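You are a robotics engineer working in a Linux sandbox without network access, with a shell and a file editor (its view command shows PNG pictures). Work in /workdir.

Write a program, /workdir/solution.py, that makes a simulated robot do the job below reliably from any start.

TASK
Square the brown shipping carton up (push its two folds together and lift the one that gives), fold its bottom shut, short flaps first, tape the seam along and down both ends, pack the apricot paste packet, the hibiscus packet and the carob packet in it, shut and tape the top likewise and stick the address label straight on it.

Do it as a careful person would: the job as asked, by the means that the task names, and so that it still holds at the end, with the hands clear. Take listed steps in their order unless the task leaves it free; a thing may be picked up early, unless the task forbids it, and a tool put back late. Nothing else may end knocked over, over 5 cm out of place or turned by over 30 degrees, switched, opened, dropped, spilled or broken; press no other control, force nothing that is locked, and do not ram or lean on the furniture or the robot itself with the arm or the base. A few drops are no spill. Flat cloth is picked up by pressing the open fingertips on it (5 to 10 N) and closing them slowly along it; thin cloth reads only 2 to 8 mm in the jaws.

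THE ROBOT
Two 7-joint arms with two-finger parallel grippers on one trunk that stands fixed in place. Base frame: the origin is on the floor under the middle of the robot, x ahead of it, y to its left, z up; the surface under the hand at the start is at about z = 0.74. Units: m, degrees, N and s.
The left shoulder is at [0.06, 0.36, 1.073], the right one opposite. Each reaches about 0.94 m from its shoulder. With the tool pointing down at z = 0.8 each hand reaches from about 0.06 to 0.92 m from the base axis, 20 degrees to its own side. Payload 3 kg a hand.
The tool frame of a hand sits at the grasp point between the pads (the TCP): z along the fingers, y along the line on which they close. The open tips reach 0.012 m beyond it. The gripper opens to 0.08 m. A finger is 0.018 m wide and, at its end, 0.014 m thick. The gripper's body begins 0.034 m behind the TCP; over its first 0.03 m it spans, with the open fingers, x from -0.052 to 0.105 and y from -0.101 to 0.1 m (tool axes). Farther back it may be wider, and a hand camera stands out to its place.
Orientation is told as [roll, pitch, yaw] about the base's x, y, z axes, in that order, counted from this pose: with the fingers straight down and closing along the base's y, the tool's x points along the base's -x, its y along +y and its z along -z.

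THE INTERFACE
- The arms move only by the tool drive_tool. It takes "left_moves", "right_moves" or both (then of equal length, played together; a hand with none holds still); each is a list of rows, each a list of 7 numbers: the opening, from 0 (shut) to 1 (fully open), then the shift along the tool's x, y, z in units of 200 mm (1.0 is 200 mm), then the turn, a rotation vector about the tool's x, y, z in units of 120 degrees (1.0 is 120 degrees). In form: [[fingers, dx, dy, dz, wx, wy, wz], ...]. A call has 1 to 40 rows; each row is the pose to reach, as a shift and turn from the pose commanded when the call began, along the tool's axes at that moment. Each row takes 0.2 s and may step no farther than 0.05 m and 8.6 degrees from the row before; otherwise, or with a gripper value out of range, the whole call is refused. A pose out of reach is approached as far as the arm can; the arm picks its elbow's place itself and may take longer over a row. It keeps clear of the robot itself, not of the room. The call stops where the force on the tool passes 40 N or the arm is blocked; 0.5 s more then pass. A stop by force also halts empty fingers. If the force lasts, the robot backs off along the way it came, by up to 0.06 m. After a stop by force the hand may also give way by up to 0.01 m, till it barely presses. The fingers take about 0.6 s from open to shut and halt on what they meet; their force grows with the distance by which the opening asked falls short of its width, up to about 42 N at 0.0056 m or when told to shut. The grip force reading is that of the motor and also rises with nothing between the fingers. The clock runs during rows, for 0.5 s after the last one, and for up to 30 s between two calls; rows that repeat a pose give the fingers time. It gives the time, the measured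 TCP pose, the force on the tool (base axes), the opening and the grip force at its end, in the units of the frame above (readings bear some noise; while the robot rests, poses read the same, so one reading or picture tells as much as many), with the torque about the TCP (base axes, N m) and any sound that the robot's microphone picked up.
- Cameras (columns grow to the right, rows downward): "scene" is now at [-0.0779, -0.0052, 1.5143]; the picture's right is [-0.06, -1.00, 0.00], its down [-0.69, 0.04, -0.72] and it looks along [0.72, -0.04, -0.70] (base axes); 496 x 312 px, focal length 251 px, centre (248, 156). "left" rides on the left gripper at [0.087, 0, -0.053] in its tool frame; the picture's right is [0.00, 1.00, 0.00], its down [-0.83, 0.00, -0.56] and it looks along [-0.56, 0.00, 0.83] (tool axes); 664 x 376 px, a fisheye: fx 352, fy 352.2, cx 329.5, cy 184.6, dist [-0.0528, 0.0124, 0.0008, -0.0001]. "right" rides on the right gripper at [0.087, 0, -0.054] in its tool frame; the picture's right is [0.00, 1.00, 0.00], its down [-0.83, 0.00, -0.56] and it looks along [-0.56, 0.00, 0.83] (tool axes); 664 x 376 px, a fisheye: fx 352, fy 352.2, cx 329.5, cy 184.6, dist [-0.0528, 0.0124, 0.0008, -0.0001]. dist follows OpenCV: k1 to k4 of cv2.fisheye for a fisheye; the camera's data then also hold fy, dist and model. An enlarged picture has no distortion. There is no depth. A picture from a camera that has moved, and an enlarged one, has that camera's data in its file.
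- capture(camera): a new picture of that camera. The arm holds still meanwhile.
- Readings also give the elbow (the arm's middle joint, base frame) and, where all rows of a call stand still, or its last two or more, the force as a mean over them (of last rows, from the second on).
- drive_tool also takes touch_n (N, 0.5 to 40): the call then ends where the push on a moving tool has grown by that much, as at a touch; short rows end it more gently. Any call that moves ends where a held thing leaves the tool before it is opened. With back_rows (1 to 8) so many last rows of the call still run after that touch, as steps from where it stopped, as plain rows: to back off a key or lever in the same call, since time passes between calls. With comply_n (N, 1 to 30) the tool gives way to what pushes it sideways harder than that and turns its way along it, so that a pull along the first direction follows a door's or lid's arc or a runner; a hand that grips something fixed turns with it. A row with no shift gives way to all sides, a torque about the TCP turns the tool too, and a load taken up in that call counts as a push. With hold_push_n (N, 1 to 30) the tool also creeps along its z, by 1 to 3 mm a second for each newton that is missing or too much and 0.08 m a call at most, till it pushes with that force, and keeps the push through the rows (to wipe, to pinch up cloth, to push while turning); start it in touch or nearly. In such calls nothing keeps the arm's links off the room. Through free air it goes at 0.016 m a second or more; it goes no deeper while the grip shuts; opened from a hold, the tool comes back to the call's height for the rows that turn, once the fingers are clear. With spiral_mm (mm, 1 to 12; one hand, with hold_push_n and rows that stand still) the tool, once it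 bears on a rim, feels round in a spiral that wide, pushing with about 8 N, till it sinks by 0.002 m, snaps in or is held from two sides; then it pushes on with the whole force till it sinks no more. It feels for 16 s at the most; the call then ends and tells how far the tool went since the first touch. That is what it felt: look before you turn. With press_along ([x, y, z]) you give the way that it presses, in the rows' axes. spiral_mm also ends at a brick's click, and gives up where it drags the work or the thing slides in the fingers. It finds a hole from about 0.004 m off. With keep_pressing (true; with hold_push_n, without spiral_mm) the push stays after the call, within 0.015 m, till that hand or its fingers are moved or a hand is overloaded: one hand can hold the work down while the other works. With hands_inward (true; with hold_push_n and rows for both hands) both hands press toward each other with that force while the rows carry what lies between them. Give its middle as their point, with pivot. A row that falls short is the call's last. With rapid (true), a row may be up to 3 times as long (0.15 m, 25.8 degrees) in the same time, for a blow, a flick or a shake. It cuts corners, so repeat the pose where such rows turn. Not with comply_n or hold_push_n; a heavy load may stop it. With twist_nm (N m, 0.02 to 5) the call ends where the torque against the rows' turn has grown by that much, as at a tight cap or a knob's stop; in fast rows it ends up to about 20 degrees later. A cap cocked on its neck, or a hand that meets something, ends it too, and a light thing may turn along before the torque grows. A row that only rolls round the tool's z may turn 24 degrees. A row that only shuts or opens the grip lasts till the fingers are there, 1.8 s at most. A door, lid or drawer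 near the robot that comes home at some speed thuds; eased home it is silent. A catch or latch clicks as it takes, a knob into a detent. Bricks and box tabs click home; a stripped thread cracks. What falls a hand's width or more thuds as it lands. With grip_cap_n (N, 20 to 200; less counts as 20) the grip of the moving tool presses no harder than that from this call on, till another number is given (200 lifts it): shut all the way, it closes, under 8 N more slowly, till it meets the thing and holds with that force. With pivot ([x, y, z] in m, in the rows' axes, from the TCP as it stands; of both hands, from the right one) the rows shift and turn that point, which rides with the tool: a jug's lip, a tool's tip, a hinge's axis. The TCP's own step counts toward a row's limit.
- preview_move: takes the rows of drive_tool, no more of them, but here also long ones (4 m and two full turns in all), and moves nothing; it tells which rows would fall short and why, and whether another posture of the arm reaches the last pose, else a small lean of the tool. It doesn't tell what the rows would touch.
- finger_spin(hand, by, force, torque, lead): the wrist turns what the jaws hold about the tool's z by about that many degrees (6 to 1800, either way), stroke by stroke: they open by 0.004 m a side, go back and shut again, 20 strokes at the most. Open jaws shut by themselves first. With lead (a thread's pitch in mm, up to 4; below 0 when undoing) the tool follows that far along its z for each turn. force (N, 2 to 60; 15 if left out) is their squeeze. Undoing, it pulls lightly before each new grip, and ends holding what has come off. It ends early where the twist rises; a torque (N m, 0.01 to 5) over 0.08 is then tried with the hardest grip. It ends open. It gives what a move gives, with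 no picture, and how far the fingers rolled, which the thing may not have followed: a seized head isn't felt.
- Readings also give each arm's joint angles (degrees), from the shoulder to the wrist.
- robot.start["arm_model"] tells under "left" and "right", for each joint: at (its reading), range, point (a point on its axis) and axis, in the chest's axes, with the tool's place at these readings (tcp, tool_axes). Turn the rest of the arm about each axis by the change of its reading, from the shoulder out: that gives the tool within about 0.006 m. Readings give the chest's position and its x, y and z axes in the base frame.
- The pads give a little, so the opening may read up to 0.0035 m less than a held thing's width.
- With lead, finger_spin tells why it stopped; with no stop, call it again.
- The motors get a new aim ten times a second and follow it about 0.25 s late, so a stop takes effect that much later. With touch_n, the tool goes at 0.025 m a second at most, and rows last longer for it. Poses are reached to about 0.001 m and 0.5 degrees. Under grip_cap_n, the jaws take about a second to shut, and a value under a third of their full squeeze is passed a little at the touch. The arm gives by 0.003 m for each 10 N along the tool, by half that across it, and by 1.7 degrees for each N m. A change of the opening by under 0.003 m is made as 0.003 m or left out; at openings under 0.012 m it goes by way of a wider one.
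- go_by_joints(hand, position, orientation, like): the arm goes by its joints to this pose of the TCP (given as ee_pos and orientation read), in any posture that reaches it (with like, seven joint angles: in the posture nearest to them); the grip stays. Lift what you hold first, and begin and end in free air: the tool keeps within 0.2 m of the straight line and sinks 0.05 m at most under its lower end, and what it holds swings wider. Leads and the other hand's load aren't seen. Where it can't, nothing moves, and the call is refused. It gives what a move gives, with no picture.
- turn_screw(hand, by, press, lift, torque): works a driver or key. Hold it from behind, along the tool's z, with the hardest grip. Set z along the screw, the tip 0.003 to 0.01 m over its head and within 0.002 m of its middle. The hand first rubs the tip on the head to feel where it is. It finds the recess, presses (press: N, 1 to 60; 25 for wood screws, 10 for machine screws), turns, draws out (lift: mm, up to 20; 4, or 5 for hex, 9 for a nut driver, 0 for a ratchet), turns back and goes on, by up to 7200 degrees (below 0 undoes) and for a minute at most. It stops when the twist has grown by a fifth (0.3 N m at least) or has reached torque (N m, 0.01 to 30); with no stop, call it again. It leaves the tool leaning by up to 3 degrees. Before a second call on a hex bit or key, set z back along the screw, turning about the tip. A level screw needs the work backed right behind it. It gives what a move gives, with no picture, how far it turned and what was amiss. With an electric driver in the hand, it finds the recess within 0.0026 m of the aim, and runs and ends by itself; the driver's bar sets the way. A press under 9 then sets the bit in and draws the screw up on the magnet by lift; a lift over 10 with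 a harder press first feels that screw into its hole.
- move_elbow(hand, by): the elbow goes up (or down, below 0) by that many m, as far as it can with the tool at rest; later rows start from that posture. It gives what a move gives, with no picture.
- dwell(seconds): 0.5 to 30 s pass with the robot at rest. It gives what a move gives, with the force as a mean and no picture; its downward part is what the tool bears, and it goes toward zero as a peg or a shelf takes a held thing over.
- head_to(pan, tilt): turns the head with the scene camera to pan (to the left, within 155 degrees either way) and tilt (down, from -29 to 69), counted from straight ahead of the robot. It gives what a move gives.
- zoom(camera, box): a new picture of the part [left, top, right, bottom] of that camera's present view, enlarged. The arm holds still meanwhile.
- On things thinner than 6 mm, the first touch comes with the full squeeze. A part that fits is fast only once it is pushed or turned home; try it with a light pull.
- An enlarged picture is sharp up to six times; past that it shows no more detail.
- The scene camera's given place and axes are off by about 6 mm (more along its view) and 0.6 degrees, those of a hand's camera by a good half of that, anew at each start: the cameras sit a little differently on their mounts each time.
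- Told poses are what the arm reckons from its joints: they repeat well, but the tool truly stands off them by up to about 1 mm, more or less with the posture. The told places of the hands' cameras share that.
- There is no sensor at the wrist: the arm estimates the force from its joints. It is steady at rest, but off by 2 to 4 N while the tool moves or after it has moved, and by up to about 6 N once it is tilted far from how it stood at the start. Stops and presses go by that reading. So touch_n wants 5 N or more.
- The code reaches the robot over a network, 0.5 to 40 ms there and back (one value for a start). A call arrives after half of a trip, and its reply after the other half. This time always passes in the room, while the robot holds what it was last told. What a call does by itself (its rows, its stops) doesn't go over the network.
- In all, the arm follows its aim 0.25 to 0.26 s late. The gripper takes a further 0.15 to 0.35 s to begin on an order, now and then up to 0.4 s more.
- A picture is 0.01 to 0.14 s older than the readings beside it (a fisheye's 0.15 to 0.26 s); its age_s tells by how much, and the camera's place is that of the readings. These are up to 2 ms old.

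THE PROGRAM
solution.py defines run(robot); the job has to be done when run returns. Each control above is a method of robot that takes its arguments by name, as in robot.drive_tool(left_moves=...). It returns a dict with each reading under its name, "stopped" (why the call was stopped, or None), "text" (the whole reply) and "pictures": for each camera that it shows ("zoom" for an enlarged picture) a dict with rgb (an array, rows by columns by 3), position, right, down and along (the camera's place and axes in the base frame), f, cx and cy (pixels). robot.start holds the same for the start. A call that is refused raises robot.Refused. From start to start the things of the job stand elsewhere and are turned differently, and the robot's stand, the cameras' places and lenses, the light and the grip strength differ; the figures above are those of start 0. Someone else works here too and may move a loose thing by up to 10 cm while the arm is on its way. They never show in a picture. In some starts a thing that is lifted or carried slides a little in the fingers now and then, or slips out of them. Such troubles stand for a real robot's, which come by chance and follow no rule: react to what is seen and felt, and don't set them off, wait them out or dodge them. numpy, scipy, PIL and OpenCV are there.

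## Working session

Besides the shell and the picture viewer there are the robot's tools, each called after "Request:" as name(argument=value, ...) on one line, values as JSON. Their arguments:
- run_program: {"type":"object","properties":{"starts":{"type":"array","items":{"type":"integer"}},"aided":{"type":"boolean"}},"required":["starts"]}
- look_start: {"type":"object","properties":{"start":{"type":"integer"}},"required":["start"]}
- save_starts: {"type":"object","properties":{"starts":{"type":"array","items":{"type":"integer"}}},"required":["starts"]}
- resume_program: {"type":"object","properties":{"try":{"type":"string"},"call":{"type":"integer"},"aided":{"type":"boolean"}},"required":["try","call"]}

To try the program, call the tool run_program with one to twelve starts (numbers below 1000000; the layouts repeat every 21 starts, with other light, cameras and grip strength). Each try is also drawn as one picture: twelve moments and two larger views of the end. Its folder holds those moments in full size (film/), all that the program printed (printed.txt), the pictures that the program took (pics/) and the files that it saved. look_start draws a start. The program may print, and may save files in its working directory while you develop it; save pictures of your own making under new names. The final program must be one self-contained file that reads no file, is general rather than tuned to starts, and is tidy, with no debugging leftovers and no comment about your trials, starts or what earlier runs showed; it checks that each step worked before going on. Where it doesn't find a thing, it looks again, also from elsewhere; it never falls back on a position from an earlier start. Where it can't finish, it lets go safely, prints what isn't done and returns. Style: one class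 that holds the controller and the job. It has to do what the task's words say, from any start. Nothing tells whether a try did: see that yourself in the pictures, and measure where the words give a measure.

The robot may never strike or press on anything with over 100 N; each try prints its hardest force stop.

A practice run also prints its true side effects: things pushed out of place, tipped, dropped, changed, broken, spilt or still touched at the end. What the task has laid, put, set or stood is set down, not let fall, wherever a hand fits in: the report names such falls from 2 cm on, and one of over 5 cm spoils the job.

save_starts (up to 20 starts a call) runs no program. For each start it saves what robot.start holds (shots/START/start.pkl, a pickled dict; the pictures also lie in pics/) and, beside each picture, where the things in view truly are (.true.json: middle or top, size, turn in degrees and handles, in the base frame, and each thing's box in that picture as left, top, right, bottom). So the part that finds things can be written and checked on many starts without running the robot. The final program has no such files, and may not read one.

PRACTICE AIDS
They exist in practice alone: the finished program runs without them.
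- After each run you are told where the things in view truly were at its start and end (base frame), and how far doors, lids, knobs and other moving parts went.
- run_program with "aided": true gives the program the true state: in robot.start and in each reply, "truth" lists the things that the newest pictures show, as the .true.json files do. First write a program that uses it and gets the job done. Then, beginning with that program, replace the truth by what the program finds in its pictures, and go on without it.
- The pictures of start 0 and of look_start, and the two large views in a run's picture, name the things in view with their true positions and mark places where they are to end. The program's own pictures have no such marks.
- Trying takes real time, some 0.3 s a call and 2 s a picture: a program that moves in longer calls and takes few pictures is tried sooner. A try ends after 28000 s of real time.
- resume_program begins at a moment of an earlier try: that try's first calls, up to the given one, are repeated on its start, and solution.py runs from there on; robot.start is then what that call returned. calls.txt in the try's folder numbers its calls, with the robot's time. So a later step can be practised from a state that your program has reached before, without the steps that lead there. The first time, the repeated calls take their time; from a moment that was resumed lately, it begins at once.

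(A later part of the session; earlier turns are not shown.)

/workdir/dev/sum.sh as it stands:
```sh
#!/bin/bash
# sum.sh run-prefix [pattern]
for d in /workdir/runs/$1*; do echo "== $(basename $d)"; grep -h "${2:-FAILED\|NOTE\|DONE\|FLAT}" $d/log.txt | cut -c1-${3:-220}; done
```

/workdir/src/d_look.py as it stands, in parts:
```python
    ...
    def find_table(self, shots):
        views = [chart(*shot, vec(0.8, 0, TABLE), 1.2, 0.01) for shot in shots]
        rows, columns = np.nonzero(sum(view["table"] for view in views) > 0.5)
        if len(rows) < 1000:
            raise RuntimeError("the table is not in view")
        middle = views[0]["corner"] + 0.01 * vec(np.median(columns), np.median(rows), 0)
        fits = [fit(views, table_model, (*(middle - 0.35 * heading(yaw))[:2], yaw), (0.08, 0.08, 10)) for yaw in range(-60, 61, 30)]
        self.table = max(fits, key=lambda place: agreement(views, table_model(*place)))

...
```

Request:
run_program(starts=[1,2,4,5,9,16], aided=true)

```text
start 1: the program ran to its end; ended at 1181 s after 586 calls; force stops 0; side effects: parcel gun is still touched; picture: runs/066_start1/film.png
truly, at the start (base frame, m): brown shipping carton middle [0.64, 0.334, 0.742], turned 55.0 degrees; apricot paste packet middle [0.452, 0.559, 0.759], turned -117.0 degrees; brown shipping carton inside top [0.677, 0.308, 0.813], turned 55.0 degrees; hibiscus packet middle [0.376, 0.597, 0.764], turned -117.0 degrees; carob packet middle [0.3, 0.635, 0.762], turned -117.0 degrees; address label middle [0.802, 0.165, 0.815], turned -59.0 degrees; packet tray middle [0.376, 0.597, 0.746], turned 153.0 degrees; brown shipping carton left top flap middle [0.553, 0.352, 0.748], turned to 0.0 degrees (shut 90.0, open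 0.0); brown shipping carton front top flap middle [0.57, 0.383, 0.742], turned to 0.0 degrees (shut 90.0, open 0.0); brown shipping carton back top flap middle [0.649, 0.498, 0.751], turned to 0.0 degrees (shut 90.0, open 0.0); brown shipping carton left wall middle [0.62, 0.305, 0.748], turned to 2.0 degrees (shut 90.0, open 0.0); brown shipping carton left bottom flap middle [0.688, 0.258, 0.748], turned to 0.0 degrees (shut 90.0, open 0.0); red tape gun middle [0.501, 0.777, 0.769], turned -51.0 degrees; label feeder middle [0.825, 0.178, 0.777], turned -59.0 degrees; brown shipping carton back wall middle [0.72, 0.449, 0.751], turned to 178.0 degrees (shut 90.0, open 0.0)
truly, at the end (base frame, m): address label middle [0.802, 0.165, 0.815], turned -59.0 degrees; red tape gun middle [0.509, 0.783, 0.876], turned -49.0 degrees; packet tray middle [0.374, 0.599, 0.746], turned 153.0 degrees; parcel leaflet middle [0.808, 0.749, 0.873], turned -45.0 degrees; large halva tin middle [0.682, 1.121, 0.785], turned -45.0 degrees; brown shipping carton front top flap middle [0.562, 0.384, 0.843], turned to 90.2 degrees (shut 90.0, open 0.0)
truly, parts that move: brown shipping carton left top flap turns from 90 (shut) to 0 (open) degrees: 0 at the start, -87.2 to 141.3 on the way, 90 at the end; brown shipping carton front top flap turns from 90 (shut) to 0 (open) degrees: 0 at the start, -88.2 to 90.3 on the way, 90.2 at the end; brown shipping carton back top flap turns from 90 (shut) to 0 (open) degrees: 0 at the start, -87.3 to 90.3 on the way, 90.3 at the end; brown shipping carton left wall turns from 90 (shut) to 0 (open) degrees: 2 at the start, 2 to 135 on the way, 88.2 at the end; brown shipping carton left bottom flap turns from 90 (shut) to 0 (open) degrees: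 0 at the start, 0 to 148.6 on the way, 89.7 at the end; brown shipping carton back wall turns from 90 (shut) to 0 (open) degrees: 178 at the start, 45 to 178 on the way, 91.8 at the end; brown shipping carton front bottom flap turns from 90 (shut) to 0 (open) degrees: 0 at the start, 0 to 90.3 on the way, 90 at the end; brown shipping carton back bottom flap turns from 90 (shut) to 0 (open) degrees: 0 at the start, -0.5 to 90.3 on the way, 90 at the end
Could not tape the top: the right hand fell short of its goal
Could not tape the top: the tape did not catch
GAVE UP 16 tape the top stopped in row 2 (left hand): the arm was blocked (forearm on something outside); the commanded pose is now the measured one

start 2: the program ran to its end; ended at 411 s after 230 calls; force stops 0; side effects: parcel gun on the floor; picture: runs/066_start2/film.png
truly, at the start (base frame, m): brown shipping carton middle [0.753, 0.003, 0.742], turned -89.0 degrees; apricot paste packet middle [0.663, 0.355, 0.759], turned 5.0 degrees; brown shipping carton inside top [0.708, 0.002, 0.813], turned -89.0 degrees; hibiscus packet middle [0.67, 0.27, 0.764], turned 5.0 degrees; carob packet middle [0.677, 0.185, 0.762], turned 5.0 degrees; address label middle [0.703, -0.332, 0.815], turned -114.0 degrees; packet tray middle [0.67, 0.27, 0.746], turned -85.0 degrees; brown shipping carton back bottom flap middle [0.669, -0.138, 0.751], turned to 0.0 degrees (shut 90.0, open 0.0); label feeder middle [0.727, -0.342, 0.777], turned -114.0 degrees; brown shipping carton back wall middle [0.755, -0.137, 0.751], turned to 178.0 degrees (shut 90.0, open 0.0); brown shipping carton front bottom flap middle [0.666, 0.002, 0.742], turned to 0.0 degrees (shut 90.0, open 0.0); brown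 shipping carton left bottom flap middle [0.67, 0.037, 0.748], turned to 0.0 degrees (shut 90.0, open 0.0); red tape gun middle [0.871, 0.351, 0.769], turned -93.0 degrees; brown shipping carton left wall middle [0.752, 0.038, 0.748], turned to 2.0 degrees (shut 90.0, open 0.0); brown shipping carton back top flap middle [0.841, -0.135, 0.751], turned to 0.0 degrees (shut 90.0, open 0.0); brown shipping carton left top flap middle [0.834, 0.04, 0.748], turned to 0.0 degrees (shut 90.0, open 0.0)
truly, at the end (base frame, m): brown shipping carton middle [0.663, 0.08, 0.861], turned -158.0 degrees; apricot paste packet middle [0.663, 0.355, 0.759], turned 5.0 degrees; brown shipping carton inside top [0.69, 0.014, 0.906], turned -158.0 degrees; hibiscus packet middle [0.67, 0.27, 0.764], turned 5.0 degrees; carob packet middle [0.677, 0.185, 0.762], turned 5.0 degrees; address label middle [0.703, -0.332, 0.815], turned -114.0 degrees; brown shipping carton right bottom flap middle [0.622, -0.015, 0.909], turned to 89.5 degrees (shut 90.0, open 0.0); brown shipping carton front bottom flap middle [0.673, 0.055, 0.935], turned to 49.9 degrees (shut 90.0, open 0.0); brown shipping carton right wall middle [0.589, -0.028, 0.861], turned to 88.0 degrees (shut 90.0, open 0.0); brown shipping carton back bottom flap middle [0.703, -0.029, 0.935], turned to 50.2 degrees (shut 90.0, open 0.0); brown shipping carton back wall middle [0.713, -0.055, 0.861], turned to 92.0 degrees (shut 90.0, open 0.0); packet tray middle [0.67, 0.27, 0.746], turned -85.0 degrees; brown shipping carton right top flap middle [0.589, -0.028, 0.779], turned to -0.0 degrees (shut 90.0, open 0.0); brown shipping carton left bottom flap middle [0.753, 0.041, 0.909], turned to 88.3 degrees (shut 90.0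, open 0.0); label feeder middle [0.727, -0.342, 0.777], turned -114.0 degrees; brown shipping carton front top flap middle [0.663, 0.079, 0.775], turned to 1.5 degrees (shut 90.0, open 0.0)
truly, parts that move: brown shipping carton back bottom flap turns from 90 (shut) to 0 (open) degrees: 0 at the start, -1.9 to 86 on the way, 50.2 at the end; brown shipping carton back wall turns from 90 (shut) to 0 (open) degrees: 178 at the start, 45 to 178 on the way, 92 at the end; brown shipping carton front bottom flap turns from 90 (shut) to 0 (open) degrees: 0 at the start, -1.5 to 85.6 on the way, 49.9 at the end; brown shipping carton left bottom flap turns from 90 (shut) to 0 (open) degrees: 0 at the start, 0 to 145.8 on the way, 88.3 at the end; brown shipping carton left wall turns from 90 (shut) to 0 (open) degrees: 2 at the start, 2 to 135 on the way, 88 at the end; brown shipping carton back top flap turns from 90 (shut) to 0 (open) degrees: 0 at the start, -0.2 to 1.1 on the way, 1.1 at the end; brown shipping carton left top flap turns from 90 (shut) to 0 (open) degrees: 0 at the start, 0 to 0 on the way, -0 at the end; brown shipping carton right bottom flap turns from 90 (shut) to 0 (open) degrees: -0 at the start, -0 to 148.6 on the way, 89.5 at the end
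Could not tape the bottom: stopped in row 6 (left hand): the arm was blocked (forearm on something outside); the commanded pose is now the measured one
Could not tape the bottom: not found: tape gun
GAVE UP 7 tape the bottom not found: tape gun

start 4: the program ran to its end; ended at 988 s after 502 calls; force stops 0; side effects: parcel gun is still touched; picture: runs/066_start4/film.png
truly, at the start (base frame, m): brown shipping carton middle [0.562, 0.435, 0.742], turned -45.0 degrees; apricot paste packet middle [0.277, 0.714, 0.759], turned 42.0 degrees; brown shipping carton inside top [0.53, 0.404, 0.813], turned -45.0 degrees; hibiscus packet middle [0.334, 0.651, 0.764], turned 42.0 degrees; carob packet middle [0.391, 0.588, 0.762], turned 42.0 degrees; address label middle [0.824, 0.167, 0.815], turned -58.0 degrees; brown shipping carton left bottom flap middle [0.479, 0.402, 0.748], turned to 0.0 degrees (shut 90.0, open 0.0); packet tray middle [0.334, 0.651, 0.746], turned -48.0 degrees; brown shipping carton left wall middle [0.537, 0.46, 0.748], turned to 2.0 degrees (shut 90.0, open 0.0); brown shipping carton front bottom flap middle [0.501, 0.374, 0.742], turned to 0.0 degrees (shut 90.0, open 0.0); brown shipping carton left top flap middle [0.595, 0.519, 0.748], turned to 0.0 degrees (shut 90.0, open 0.0); brown shipping carton front top flap middle [0.623, 0.497, 0.742], turned to 0.0 degrees (shut 90.0, open 0.0); red tape gun middle [0.459, 0.831, 0.769], turned -59.0 degrees; brown shipping carton back bottom flap middle [0.6, 0.275, 0.751], turned to 0.0 degrees (shut 90.0, open 0.0); brown shipping carton right bottom flap middle [0.628, 0.253, 0.744], turned to -0.0 degrees (shut 90.0, open 0.0); brown shipping carton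 back wall middle [0.661, 0.337, 0.751], turned to 178.0 degrees (shut 90.0, open 0.0)
truly, at the end (base frame, m): brown shipping carton middle [0.61, 0.274, 0.792], turned 25.0 degrees; carob packet middle [0.707, 0.23, 0.765], turned 114.0 degrees; address label middle [0.824, 0.167, 0.815], turned -58.0 degrees; red tape gun middle [0.296, 0.301, 0.959], turned 24.0 degrees; brown shipping carton left top flap middle [0.578, 0.181, 0.841], turned to 87.8 degrees (shut 90.0, open 0.0); brown shipping carton front top flap middle [0.621, 0.252, 0.869], turned to 44.0 degrees (shut 90.0, open 0.0); brown shipping carton left wall middle [0.546, 0.164, 0.792], turned to 88.2 degrees (shut 90.0, open 0.0); brown shipping carton back top flap middle [0.665, 0.167, 0.87], turned to 41.7 degrees (shut 90.0, open 0.0); packet tray middle [0.334, 0.651, 0.746], turned -48.0 degrees
truly, parts that move: brown shipping carton left bottom flap turns from 90 (shut) to 0 (open) degrees: 0 at the start, 0 to 142.6 on the way, 89.7 at the end; brown shipping carton left wall turns from 90 (shut) to 0 (open) degrees: 2 at the start, 2 to 135 on the way, 88.2 at the end; brown shipping carton front bottom flap turns from 90 (shut) to 0 (open) degrees: 0 at the start, -1.5 to 90.4 on the way, 90 at the end; brown shipping carton left top flap turns from 90 (shut) to 0 (open) degrees: 0 at the start, -88.4 to 141.1 on the way, 87.8 at the end; brown shipping carton front top flap turns from 90 (shut) to 0 (open) degrees: 0 at the start, -86.8 to 81 on the way, 44 at the end; brown shipping carton back bottom flap turns from 90 (shut) to 0 (open) degrees: 0 at the start, -2.8 to 90.4 on the way, 90 at the end; brown shipping carton right bottom flap turns from 90 (shut) to 0 (open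) degrees: -0 at the start, -0 to 151.7 on the way, 89.7 at the end; brown shipping carton back wall turns from 90 (shut) to 0 (open) degrees: 178 at the start, 45 to 178 on the way, 91.8 at the end
Could not pack the carob packet: stopped in row 4 (left hand): the held thing left the tool; the commanded pose is now the measured one
Could not tape the top: the tape did not catch
Could not tape the top: the left hand fell short of its goal
GAVE UP 16 tape the top the left hand fell short of its goal

start 5: the program ran to its end; ended at 1114 s after 599 calls; force stops 0; side effects: none; picture: runs/066_start5/film.png
truly, at the start (base frame, m): brown shipping carton middle [0.738, -0.023, 0.742], turned -84.0 degrees; apricot paste packet middle [0.712, 0.246, 0.759], turned 171.0 degrees; brown shipping carton inside top [0.693, -0.028, 0.813], turned -84.0 degrees; hibiscus packet middle [0.726, 0.33, 0.764], turned 171.0 degrees; carob packet middle [0.739, 0.414, 0.762], turned 171.0 degrees; address label middle [0.686, -0.373, 0.815], turned -62.0 degrees; brown shipping carton back bottom flap middle [0.665, -0.171, 0.751], turned to 0.0 degrees (shut 90.0, open 0.0); brown shipping carton front bottom flap middle [0.652, -0.032, 0.742], turned to 0.0 degrees (shut 90.0, open 0.0); brown shipping carton left bottom flap middle [0.652, 0.003, 0.748], turned to 0.0 degrees (shut 90.0, open 0.0); brown shipping carton back wall middle [0.751, -0.163, 0.751], turned to 178.0 degrees (shut 90.0, open 0.0); brown shipping carton left wall middle [0.734, 0.012, 0.748], turned to 2.0 degrees (shut 90.0, open 0.0); packet tray middle [0.726, 0.33, 0.746], turned 81.0 degrees; label feeder middle [0.709, -0.36, 0.777], turned -62.0 degrees; brown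 shipping carton back top flap middle [0.837, -0.154, 0.751], turned to 0.0 degrees (shut 90.0, open 0.0); brown shipping carton front top flap middle [0.823, -0.015, 0.742], turned to 0.0 degrees (shut 90.0, open 0.0); brown shipping carton left top flap middle [0.816, 0.02, 0.748], turned to 0.0 degrees (shut 90.0, open 0.0)
truly, at the end (base frame, m): brown shipping carton middle [0.679, 0.074, 0.792], turned 26.0 degrees; address label middle [0.724, -0.015, 0.845], turned -64.0 degrees; label feeder middle [0.709, -0.36, 0.777], turned -62.0 degrees; brown shipping carton left top flap middle [0.649, -0.02, 0.839], turned to 89.9 degrees (shut 90.0, open 0.0); brown shipping carton front top flap middle [0.695, 0.042, 0.843], turned to 90.1 degrees (shut 90.0, open 0.0); brown shipping carton left wall middle [0.617, -0.037, 0.792], turned to 88.5 degrees (shut 90.0, open 0.0)
truly, parts that move: brown shipping carton back bottom flap turns from 90 (shut) to 0 (open) degrees: 0 at the start, 0 to 90.3 on the way, 90 at the end; brown shipping carton front bottom flap turns from 90 (shut) to 0 (open) degrees: 0 at the start, -1.1 to 90.3 on the way, 90 at the end; brown shipping carton left bottom flap turns from 90 (shut) to 0 (open) degrees: 0 at the start, 0 to 147.8 on the way, 89.7 at the end; brown shipping carton back wall turns from 90 (shut) to 0 (open) degrees: 178 at the start, 45 to 178 on the way, 91.5 at the end; brown shipping carton left wall turns from 90 (shut) to 0 (open) degrees: 2 at the start, 2 to 135 on the way, 88.5 at the end; brown shipping carton back top flap turns from 90 (shut) to 0 (open) degrees: 0 at the start, -87 to 90.4 on the way, 90.3 at the end; brown shipping carton front top flap turns from 90 (shut) to 0 (open) degrees: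 0 at the start, -88.3 to 90.3 on the way, 90.1 at the end; brown shipping carton left top flap turns from 90 (shut) to 0 (open) degrees: 0 at the start, -87.4 to 139.5 on the way, 89.9 at the end
Could not pack the hibiscus packet: stopped in row 7 (left hand): the held thing left the tool; the commanded pose is now the measured one
Could not pack the carob packet: the jaws missed the carob packet
Could not fold the top's long flaps: the right hand fell short of its goal
The carton is packed, taped and labelled.

start 9: the program ran to its end; ended at 443 s after 223 calls; force stops 0; side effects: parcel gun is still touched; picture: runs/066_start9/film.png
truly, at the start (base frame, m): brown shipping carton middle [0.692, 0.012, 0.742], turned -103.0 degrees; apricot paste packet middle [0.7, 0.395, 0.759], turned -10.0 degrees; brown shipping carton inside top [0.648, 0.022, 0.813], turned -103.0 degrees; hibiscus packet middle [0.686, 0.311, 0.764], turned -10.0 degrees; carob packet middle [0.671, 0.227, 0.762], turned -10.0 degrees; address label middle [0.713, -0.324, 0.815], turned -76.0 degrees; brown shipping carton right bottom flap middle [0.571, -0.14, 0.744], turned to -0.0 degrees (shut 90.0, open 0.0); brown shipping carton back bottom flap middle [0.576, -0.105, 0.751], turned to 0.0 degrees (shut 90.0, open 0.0); brown shipping carton back wall middle [0.66, -0.125, 0.751], turned to 178.0 degrees (shut 90.0, open 0.0); label feeder middle [0.738, -0.318, 0.777], turned -76.0 degrees; brown shipping carton back top flap middle [0.744, -0.144, 0.751], turned to 0.0 degrees (shut 90.0, open 0.0); packet tray middle [0.686, 0.311, 0.746], turned -100.0 degrees; brown shipping carton left bottom flap middle [0.62, 0.065, 0.748], turned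 to 0.0 degrees (shut 90.0, open 0.0); brown shipping carton front bottom flap middle [0.608, 0.031, 0.742], turned to 0.0 degrees (shut 90.0, open 0.0); brown shipping carton left wall middle [0.7, 0.046, 0.748], turned to 2.0 degrees (shut 90.0, open 0.0); brown shipping carton front top flap middle [0.776, -0.008, 0.742], turned to 0.0 degrees (shut 90.0, open 0.0)
truly, at the end (base frame, m): brown shipping carton middle [0.661, 0.093, 0.861], turned -155.0 degrees; apricot paste packet middle [0.7, 0.395, 0.759], turned -10.0 degrees; hibiscus packet middle [0.686, 0.311, 0.764], turned -10.0 degrees; carob packet middle [0.671, 0.227, 0.762], turned -10.0 degrees; address label middle [0.713, -0.324, 0.815], turned -76.0 degrees; red tape gun middle [0.397, 0.134, 1.127], turned 42.0 degrees; brown shipping carton right bottom flap middle [0.624, -0.005, 0.908], turned to 90.5 degrees (shut 90.0, open 0.0); brown shipping carton front bottom flap middle [0.673, 0.067, 0.935], turned to 50.5 degrees (shut 90.0, open 0.0); brown shipping carton right wall middle [0.591, -0.019, 0.861], turned to 87.2 degrees (shut 90.0, open 0.0); brown shipping carton back bottom flap middle [0.703, -0.015, 0.934], turned to 51.2 degrees (shut 90.0, open 0.0); brown shipping carton back wall middle [0.715, -0.041, 0.861], turned to 92.8 degrees (shut 90.0, open 0.0); brown shipping carton right top flap middle [0.591, -0.018, 0.779], turned to -0.0 degrees (shut 90.0, open 0.0); brown shipping carton left bottom flap middle [0.752, 0.057, 0.909], turned to 88.7 degrees (shut 90.0, open 0.0); label feeder middle [0.738, -0.318, 0.777], turned -76.0 degrees
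truly, parts that move: brown shipping carton right bottom flap turns from 90 (shut) to 0 (open) degrees: -0 at the start, -0 to 150.2 on the way, 90.5 at the end; brown shipping carton back bottom flap turns from 90 (shut) to 0 (open) degrees: 0 at the start, 0 to 87.7 on the way, 51.2 at the end; brown shipping carton back wall turns from 90 (shut) to 0 (open) degrees: 178 at the start, 45 to 178 on the way, 92.8 at the end; brown shipping carton back top flap turns from 90 (shut) to 0 (open) degrees: 0 at the start, 0 to 1 on the way, 1 at the end; brown shipping carton left bottom flap turns from 90 (shut) to 0 (open) degrees: 0 at the start, 0 to 144.7 on the way, 88.7 at the end; brown shipping carton front bottom flap turns from 90 (shut) to 0 (open) degrees: 0 at the start, -1.4 to 86.6 on the way, 50.5 at the end; brown shipping carton left wall turns from 90 (shut) to 0 (open) degrees: 2 at the start, 2 to 135 on the way, 87.2 at the end; brown shipping carton front top flap turns from 90 (shut) to 0 (open) degrees: 0 at the start, 0 to 1.8 on the way, 1.5 at the end
Could not tape the bottom: stopped (left hand): the arm was blocked (forearm on something outside); the commanded pose is now the measured one
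Could not tape the bottom: stopped (left hand): the arm was blocked (forearm on something outside); the commanded pose is now the measured one
GAVE UP 7 tape the bottom stopped (left hand): the arm was blocked (forearm on something outside); the commanded pose is now the measured one

start 16: the program ran to its end; ended at 1323 s after 629 calls; force stops 1, the hardest at 45 N; side effects: none; picture: runs/066_start16/film.png
truly, at the start (base frame, m): brown shipping carton middle [0.587, 0.387, 0.742], turned -44.0 degrees; apricot paste packet middle [0.299, 0.68, 0.759], turned 39.0 degrees; brown shipping carton inside top [0.555, 0.355, 0.813], turned -44.0 degrees; hibiscus packet middle [0.353, 0.614, 0.764], turned 39.0 degrees; carob packet middle [0.407, 0.548, 0.762], turned 39.0 degrees; address label middle [0.802, 0.111, 0.815], turned -32.0 degrees; brown shipping carton left bottom flap middle [0.504, 0.353, 0.748], turned to 0.0 degrees (shut 90.0, open 0.0); brown shipping carton front bottom flap middle [0.526, 0.325, 0.742], turned to 0.0 degrees (shut 90.0, open 0.0); brown shipping carton left wall middle [0.561, 0.412, 0.748], turned to 2.0 degrees (shut 90.0, open 0.0); packet tray middle [0.353, 0.614, 0.746], turned -51.0 degrees; brown shipping carton left top flap middle [0.619, 0.471, 0.748], turned to 0.0 degrees (shut 90.0, open 0.0); brown shipping carton front top flap middle [0.647, 0.449, 0.742], turned to 0.0 degrees (shut 90.0, open 0.0); brown shipping carton back bottom flap middle [0.626, 0.228, 0.751], turned to 0.0 degrees (shut 90.0, open 0.0); brown shipping carton right bottom flap middle [0.654, 0.206, 0.744], turned to -0.0 degrees (shut 90.0, open 0.0); brown shipping carton back wall middle [0.687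, 0.289, 0.751], turned to 178.0 degrees (shut 90.0, open 0.0); red tape gun middle [0.484, 0.776, 0.769], turned -45.0 degrees
truly, at the end (base frame, m): brown shipping carton middle [0.568, 0.424, 0.792], turned 2.0 degrees; address label middle [0.568, 0.322, 0.845], turned -87.0 degrees; packet tray middle [0.353, 0.614, 0.746], turned -51.0 degrees; brown shipping carton front top flap middle [0.57, 0.388, 0.843], turned to 90.0 degrees (shut 90.0, open 0.0); brown shipping carton left top flap middle [0.503, 0.351, 0.839], turned to 90.3 degrees (shut 90.0, open 0.0); red tape gun middle [0.486, 0.778, 0.769], turned -43.0 degrees; brown shipping carton left wall middle [0.468, 0.348, 0.792], turned to 87.2 degrees (shut 90.0, open 0.0); brown shipping carton back top flap middle [0.579, 0.316, 0.843], turned to 90.0 degrees (shut 90.0, open 0.0); brown shipping carton right top flap middle [0.646, 0.353, 0.839], turned to 89.7 degrees (shut 90.0, open 0.0)
truly, parts that move: brown shipping carton left bottom flap turns from 90 (shut) to 0 (open) degrees: 0 at the start, -0.3 to 150.4 on the way, 89.7 at the end; brown shipping carton front bottom flap turns from 90 (shut) to 0 (open) degrees: 0 at the start, -1.5 to 90.4 on the way, 90 at the end; brown shipping carton left wall turns from 90 (shut) to 0 (open) degrees: 2 at the start, 2 to 135 on the way, 87.2 at the end; brown shipping carton left top flap turns from 90 (shut) to 0 (open) degrees: 0 at the start, -88 to 149.5 on the way, 90.3 at the end; brown shipping carton front top flap turns from 90 (shut) to 0 (open) degrees: 0 at the start, -87.6 to 90.3 on the way, 90 at the end; brown shipping carton back bottom flap turns from 90 (shut) to 0 (open) degrees: 0 at the start, -1.4 to 90.4 on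 the way, 90 at the end; brown shipping carton right bottom flap turns from 90 (shut) to 0 (open) degrees: -0 at the start, -0.1 to 146.4 on the way, 89.7 at the end; brown shipping carton back wall turns from 90 (shut) to 0 (open) degrees: 178 at the start, 45 to 178 on the way, 92.8 at the end
Could not square the carton up: stopped in row 23 (left hand): the force on the tool passed its limit at 45 N (the readings are from after the stop); the commanded pose is now the measured one
Could not tape the bottom: the right hand fell short of its goal
The carton is packed, taped and labelled.
```

```bash
cd /workdir; dev/sum.sh 066 "FAILED\|NOTE\|DONE\|LABEL\|PLAN" 250 | sed 's/; the commanded pose is now the measured one//; s/ < f:.*//; s/RuntimeError//' | grep -v "heard"
```

```text
== 066_start1
   PLAN bench_cost [584 342 90] [1.0 0.1 0.1 0.4 0.7]
   PLAN berth_cost [669 317 82] [1.1 0.0 0.0 0.0 0.0 0.7]
   PLAN dock_cost [558 353 -1] [2.7 1.4 0.9 0.9 0.3 0.2]
   PLAN squaring_cost [639 309 -100] [2.7 0.4 0.3 0.6]
   NOTE 494 ['right hand out of reach, approached as far as the arm can: row 2 (row 2: the arm would meet the other arm; short by 0.011 m and 0.0 degrees)']
FAILED 16 ('the right hand fell short of its goal') | move:624 < steady:1204 < run_tape:1293 < tape:1230
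   NOTE 496 ['right hand out of reach, approached as far as the arm can: row 1 (row 1: the arm would meet the other arm; short by 0.005 m and 0.0 degrees)']
FAILED 16 ('the tape did not catch') | run_tape:1289 < tape:1230
   NOTE 585 ['the left forearm leant on something, up to 23 N']
   NOTE 586 ['the left forearm leant on something, up to 30 N', 'stopped in row 2 (left hand): the arm was blocked (forearm on something outside)']
FAILED 16 ('stopped in row 2 (left hand): the arm was blocked (forearm on something outside)') | move:624 < rise:671 < tape:1223
== 066_start16
   PLAN bench_cost [576 361 88] [1.2 0.1 0.1 0.4 0.5]
   PLAN berth_cost [635 358 80] [0.8 0.0 0.0 0.1 0.1 0.8]
   PLAN dock_cost [572 351 1] [3.3 2.1 1.0 1.6 0.2 0.2]
   PLAN squaring_cost [638 315 -101] [0.8 0.7 0.6 0.5]
   NOTE 96 ['stopped in row 23 (left hand): the force on the tool passed its limit at 45 N (the readings are from after the stop)']
FAILED 3 ('stopped in row 23 (left hand): the force on the tool passed its limit at 45 N (the readings are from after the stop)') | move:624 < square_up:1036
   PLAN squaring_cost [648 304 -102] [0.4 0.8 0.4 0.6]
   NOTE 147 ['the left wrist leant on something, up to 4 N']
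   NOTE 205 ['the left forearm leant on something, up to 25 N']
   NOTE 206 ['the left forearm leant on something, up to 19 N']
   NOTE 240 ['right hand out of reach, approached as far as the arm can: row 27 (row 27: the arm would meet the other arm; short by 0.004 m and 8.0 degrees)']
   NOTE 241 ['right hand out of reach, approached as far as the arm can: row 1 (row 1: the arm would meet the other arm; short by 0.01 m and 6.0 degrees)']
FAILED 7 ('the right hand fell short of its goal') | move:624 < approach:701 < steady:1203 < run_tape:1293 < tape:1230
   LABEL label_model -0.29 off [-0.5 -6.4 -0.1] true off [-422.1 -202.4 77.0]
   LABEL stuck_label_model 0.68 off [-1.3 -0.4 -0.4] true off [-0.1 0.4 0.4]
DONE t=1323
== 066_start2
   PLAN bench_cost [669 -29 102] [0.7 0.0 0.0 1.7 2.1]
   PLAN berth_cost [659 -117 77] [1.5 0.1 0.0 0.0 0.0 0.2]
   PLAN dock_cost [684 12 24] [0.3 0.2 0.3 0.3 0.3 1.2]
   PLAN squaring_cost [816 -49 -83] [0.7 0.0 3.0 4.0]
   NOTE 143 ['the left forearm leant on something, up to 41 N', 'stopped in row 6 (left hand): the arm was blocked (forearm on something outside)']
FAILED 7 ('stopped in row 6 (left hand): the arm was blocked (forearm on something outside)') | move:624 < tape:1226
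   NOTE 144 ['the left forearm leant on something, up to 9 N']
   NOTE 145 ['the left forearm leant on something, up to 31 N', 'stopped in row 2 (left hand): the arm was blocked']
BACKOFF FAILED ('stopped in row 2 (left hand): the arm was blocked')
   NOTE 147 ['the left forearm leant on something, up to 41 N', 'hardest press of base, trunk or arm so far: 36 N', 'stopped in row 2 (left hand): the arm was blocked (forearm on something outside)']
BACKOFF FAILED ('stopped in row 2 (left hand): the arm was blocked (forearm on something outside)')
   NOTE 148 ['the left forearm leant on something, up to 28 N', 'hardest press of base, trunk or arm so far: 36 N']
   NOTE 149 ['hardest press of base, trunk or arm so far: 36 N']
   NOTE 150 ['hardest press of base, trunk or arm so far: 36 N']
   NOTE 154 ['hardest press of base, trunk or arm so far: 36 N']
   NOTE 155 ['hardest press of base, trunk or arm so far: 36 N']
   NOTE 156 ['hardest press of base, trunk or arm so far: 36 N']
   NOTE 158 ['hardest press of base, trunk or arm so far: 36 N']
   NOTE 159 ['hardest press of base, trunk or arm so far: 36 N']
   NOTE 160 ['hardest press of base, trunk or arm so far: 36 N']
   NOTE 161 ['hardest press of base, trunk or arm so far: 36 N']
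   NOTE 163 ['hardest press of base, trunk or arm so far: 36 N']
   NOTE 166 ['hardest press of base, trunk or arm so far: 36 N']
   NOTE 167 ['hardest press of base, trunk or arm so far: 36 N']
   NOTE 169 ['hardest press of base, trunk or arm so far: 36 N']
   NOTE 170 ['hardest press of base, trunk or arm so far: 36 N']
   NOTE 171 ['hardest press of base, trunk or arm so far: 36 N']
   NOTE 173 ['hardest press of base, trunk or arm so far: 36 N']
   NOTE 174 ['hardest press of base, trunk or arm so far: 36 N']
   NOTE 175 ['hardest press of base, trunk or arm so far: 36 N']
   NOTE 176 ['hardest press of base, trunk or arm so far: 36 N']
   NOTE 178 ['hardest press of base, trunk or arm so far: 36 N']
   NOTE 179 ['hardest press of base, trunk or arm so far: 36 N']
   NOTE 180 ['hardest press of base, trunk or arm so far: 36 N']
   NOTE 181 ['hardest press of base, trunk or arm so far: 36 N']
   NOTE 183 ['hardest press of base, trunk or arm so far: 36 N']
FAILED 7 ('not found: tape gun') | survey:899 < reach_for:976 < take:1154 < tape:1222
   NOTE 184 ['hardest press of base, trunk or arm so far: 36 N']
   NOTE 185 ['hardest press of base, trunk or arm so far: 36 N']
   NOTE 186 ['hardest press of base, trunk or arm so far: 36 N']
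   NOTE 187 ['hardest press of base, trunk or arm so far: 36 N']
   NOTE 188 ['hardest press of base, trunk or arm so far: 36 N']
   NOTE 189 ['hardest press of base, trunk or arm so far: 36 N']
   NOTE 190 ['hardest press of base, trunk or arm so far: 36 N']
   NOTE 191 ['hardest press of base, trunk or arm so far: 36 N']
   NOTE 192 ['hardest press of base, trunk or arm so far: 36 N']
   NOTE 193 ['hardest press of base, trunk or arm so far: 36 N']
   NOTE 194 ['hardest press of base, trunk or arm so far: 36 N']
   NOTE 195 ['hardest press of base, trunk or arm so far: 36 N']
   NOTE 196 ['hardest press of base, trunk or arm so far: 36 N']
   NOTE 197 ['hardest press of base, trunk or arm so far: 36 N']
   NOTE 199 ['hardest press of base, trunk or arm so far: 36 N']
   NOTE 200 ['hardest press of base, trunk or arm so far: 36 N']
   NOTE 201 ['hardest press of base, trunk or arm so far: 36 N']
   NOTE 202 ['hardest press of base, trunk or arm so far: 36 N']
   NOTE 203 ['hardest press of base, trunk or arm so far: 36 N']
   NOTE 205 ['hardest press of base, trunk or arm so far: 36 N']
   NOTE 206 ['hardest press of base, trunk or arm so far: 36 N']
   NOTE 207 ['hardest press of base, trunk or arm so far: 36 N']
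   NOTE 208 ['hardest press of base, trunk or arm so far: 36 N']
   NOTE 210 ['hardest press of base, trunk or arm so far: 36 N']
   NOTE 213 ['hardest press of base, trunk or arm so far: 36 N']
   NOTE 214 ['hardest press of base, trunk or arm so far: 36 N']
   NOTE 216 ['hardest press of base, trunk or arm so far: 36 N']
   NOTE 217 ['hardest press of base, trunk or arm so far: 36 N']
   NOTE 218 ['hardest press of base, trunk or arm so far: 36 N']
   NOTE 220 ['hardest press of base, trunk or arm so far: 36 N']
   NOTE 221 ['hardest press of base, trunk or arm so far: 36 N']
   NOTE 222 ['hardest press of base, trunk or arm so far: 36 N']
   NOTE 223 ['hardest press of base, trunk or arm so far: 36 N']
   NOTE 225 ['hardest press of base, trunk or arm so far: 36 N']
   NOTE 226 ['hardest press of base, trunk or arm so far: 36 N']
   NOTE 227 ['hardest press of base, trunk or arm so far: 36 N']
   NOTE 228 ['hardest press of base, trunk or arm so far: 36 N']
   NOTE 230 ['hardest press of base, trunk or arm so far: 36 N']
FAILED 7 ('not found: tape gun') | survey:899 < reach_for:976 < take:1154 < tape:1222
== 066_start4
   PLAN bench_cost [626 299 87] [1.6 0.0 0.0 0.4 0.8]
   PLAN berth_cost [648 313 87] [0.3 0.0 0.0 0.0 0.0 0.8]
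   PLAN dock_cost [605 315 6] [2.6 2.5 2.4 2.8 0.1 0.3]
   PLAN squaring_cost [613 333 -98] [1.1 0.7 0.5 0.7]
   NOTE 336 ['stopped in row 4 (left hand): the held thing left the tool']
FAILED 13 ('stopped in row 4 (left hand): the held thing left the tool') | move:624 < rise:671 < pack:1181
FAILED 16 ('the tape did not catch') | run_tape:1289 < tape:1230
   NOTE 492 ['left hand out of reach, approached as far as the arm can: row 5 (row 5: joint 4 at its end (1 is at the shoulder); short by 0.009 m and 0.0 degrees)']
FAILED 16 ('the left hand fell short of its goal') | move:624 < run_tape:1278 < tape:1230
   NOTE 499 ['left hand out of reach, approached as far as the arm can: row 1 (row 1: joint 4 at its end (1 is at the shoulder); short by 0.035 m and 0.0 degrees)']
BACKOFF FAILED ('the left hand fell short of its goal')
   NOTE 501 ['left hand out of reach, approached as far as the arm can: row 1 (row 1: joint 4 at its end (1 is at the shoulder); short by 0.034 m and 0.0 degrees)']
BACKOFF FAILED ('the left hand fell short of its goal')
   NOTE 502 ["left hand out of reach, approached as far as the arm can: row 1 (row 1: the arm would meet the robot's body; short by 0.015 m and 0.0 degrees)", 'the left forearm leant on something, up to 12 N']
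FAILED 16 ('the left hand fell short of its goal') | move:624 < rise:671 < park:707 < see_box:930 < tape:1220
== 066_start5
   PLAN bench_cost [724 -14 91] [0.0 0.0 0.0 0.8 0.9]
   PLAN berth_cost [746 -55 91] [0.5 0.0 0.0 0.0 0.0 0.1]
   PLAN dock_cost [710 3 28] [2.7 1.4 0.6 0.5 0.6 0.6]
   PLAN squaring_cost [745 -24 -73] [0.9 0.0 0.2 0.7]
   NOTE 159 ['the right forearm leant on something, up to 5 N']
   NOTE 317 ['stopped in row 7 (left hand): the held thing left the tool']
FAILED 12 ('stopped in row 7 (left hand): the held thing left the tool') | move:624 < take:1162 < pack:1180
FAILED 13 ('the jaws missed the carob packet') | take:1159 < pack:1180
   NOTE 426 ['right hand out of reach, approached as far as the arm can: row 9 (row 9: joint 1, 2 at its end (1 is at the shoulder); short by 0.007 m and 2.0 degrees)']
FAILED 15 ('the right hand fell short of its goal') | move:624 < bring:1087 < fold_long_flaps:1130
   NOTE 429 ['right hand out of reach, approached as far as the arm can: row 1 (row 1: joint 1, 2 at its end (1 is at the shoulder); short by 0.005 m and 0.0 degrees)']
   LABEL label_model -0.39 off [-0.1 -12.9 5.7] true off [-211.5 86.7 62.4]
   LABEL stuck_label_model 0.58 off [3.2 -1.2 -0.6] true off [3.7 4.0 0.8]
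DONE t=1114
== 066_start9
   PLAN bench_cost [695 22 90] [0.0 0.0 0.0 6.8 0.5]
   PLAN berth_cost [651 -75 82] [1.3 0.0 0.0 0.0 0.0 0.3]
   PLAN dock_cost [688 29 25] [0.0 0.2 0.3 0.2 0.3 0.8]
   PLAN squaring_cost [665 -44 -120] [0.4 0.2 0.3 0.7]
   NOTE 158 ['the left forearm leant on something, up to 19 N', 'stopped (left hand): the arm was blocked (forearm on something outside)']
FAILED 7 ('stopped (left hand): the arm was blocked (forearm on something outside)') | swing_to:693 < tape:1225
   NOTE 159 ['the left forearm leant on something, up to 8 N']
   NOTE 160 ['the left forearm leant on something, up to 48 N', 'hardest press of base, trunk or arm so far: 48 N', 'stopped in row 1 (left hand): the arm was blocked (forearm on something outside)']
BACKOFF FAILED ('stopped in row 1 (left hand): the arm was blocked (forearm on something outside)')
   NOTE 161 ['hardest press of base, trunk or arm so far: 48 N']
   NOTE 162 ['hardest press of base, trunk or arm so far: 48 N']
   NOTE 163 ['hardest press of base, trunk or arm so far: 48 N']
   NOTE 164 ['hardest press of base, trunk or arm so far: 48 N']
   NOTE 165 ['hardest press of base, trunk or arm so far: 48 N']
   NOTE 166 ['hardest press of base, trunk or arm so far: 48 N']
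   NOTE 167 ['hardest press of base, trunk or arm so far: 48 N']
   NOTE 168 ['hardest press of base, trunk or arm so far: 48 N']
   NOTE 169 ['hardest press of base, trunk or arm so far: 48 N']
   NOTE 170 ['hardest press of base, trunk or arm so far: 48 N']
   NOTE 171 ['hardest press of base, trunk or arm so far: 48 N']
   NOTE 172 ['hardest press of base, trunk or arm so far: 48 N']
   NOTE 173 ['hardest press of base, trunk or arm so far: 48 N']
   NOTE 174 ['hardest press of base, trunk or arm so far: 48 N']
   NOTE 175 ['hardest press of base, trunk or arm so far: 48 N']
   NOTE 176 ['hardest press of base, trunk or arm so far: 48 N']
   NOTE 178 ['hardest press of base, trunk or arm so far: 48 N']
   NOTE 179 ['hardest press of base, trunk or arm so far: 48 N']
   NOTE 180 ['hardest press of base, trunk or arm so far: 48 N']
   NOTE 181 ['hardest press of base, trunk or arm so far: 48 N']
   NOTE 182 ['hardest press of base, trunk or arm so far: 48 N']
   NOTE 184 ['hardest press of base, trunk or arm so far: 48 N']
   NOTE 185 ['hardest press of base, trunk or arm so far: 48 N']
   NOTE 186 ['hardest press of base, trunk or arm so far: 48 N']
   NOTE 187 ['hardest press of base, trunk or arm so far: 48 N']
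   NOTE 188 ['hardest press of base, trunk or arm so far: 48 N']
   NOTE 189 ['hardest press of base, trunk or arm so far: 48 N']
   NOTE 190 ['hardest press of base, trunk or arm so far: 48 N']
   NOTE 191 ['the left forearm leant on something, up to 30 N', 'hardest press of base, trunk or arm so far: 48 N', 'stopped (left hand): the arm was blocked (forearm on something outside)']
FAILED 7 ('stopped (left hand): the arm was blocked (forearm on something outside)') | swing_to:693 < tape:1225
   NOTE 192 ['the left forearm leant on something, up to 7 N', 'hardest press of base, trunk or arm so far: 48 N']
   NOTE 193 ['the left forearm leant on something, up to 50 N', 'hardest press of base, trunk or arm so far: 48 N', 'stopped in row 1 (left hand): the arm was blocked (forearm on something outside)']
BACKOFF FAILED ('stopped in row 1 (left hand): the arm was blocked (forearm on something outside)')
   NOTE 194 ['hardest press of base, trunk or arm so far: 48 N']
   NOTE 195 ['hardest press of base, trunk or arm so far: 48 N']
   NOTE 196 ['hardest press of base, trunk or arm so far: 48 N']
   NOTE 197 ['hardest press of base, trunk or arm so far: 48 N']
   NOTE 198 ['hardest press of base, trunk or arm so far: 48 N']
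   NOTE 199 ['hardest press of base, trunk or arm so far: 48 N']
   NOTE 200 ['hardest press of base, trunk or arm so far: 48 N']
   NOTE 201 ['hardest press of base, trunk or arm so far: 48 N']
   NOTE 202 ['hardest press of base, trunk or arm so far: 48 N']
   NOTE 203 ['hardest press of base, trunk or arm so far: 48 N']
   NOTE 204 ['hardest press of base, trunk or arm so far: 48 N']
   NOTE 205 ['hardest press of base, trunk or arm so far: 48 N']
   NOTE 206 ['hardest press of base, trunk or arm so far: 48 N']
   NOTE 207 ['hardest press of base, trunk or arm so far: 48 N']
   NOTE 208 ['hardest press of base, trunk or arm so far: 48 N']
   NOTE 210 ['hardest press of base, trunk or arm so far: 48 N']
   NOTE 211 ['hardest press of base, trunk or arm so far: 48 N']
   NOTE 212 ['hardest press of base, trunk or arm so far: 48 N']
   NOTE 213 ['hardest press of base, trunk or arm so far: 48 N']
   NOTE 214 ['hardest press of base, trunk or arm so far: 48 N']
   NOTE 216 ['hardest press of base, trunk or arm so far: 48 N']
   NOTE 217 ['hardest press of base, trunk or arm so far: 48 N']
   NOTE 218 ['hardest press of base, trunk or arm so far: 48 N']
   NOTE 219 ['hardest press of base, trunk or arm so far: 48 N']
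   NOTE 220 ['hardest press of base, trunk or arm so far: 48 N']
   NOTE 221 ['hardest press of base, trunk or arm so far: 48 N']
   NOTE 222 ['hardest press of base, trunk or arm so far: 48 N']
   NOTE 223 ['the left forearm leant on something, up to 18 N', 'hardest press of base, trunk or arm so far: 48 N', 'stopped (left hand): the arm was blocked (forearm on something outside)']
FAILED 7 ('stopped (left hand): the arm was blocked (forearm on something outside)') | swing_to:693 < tape:1225
```

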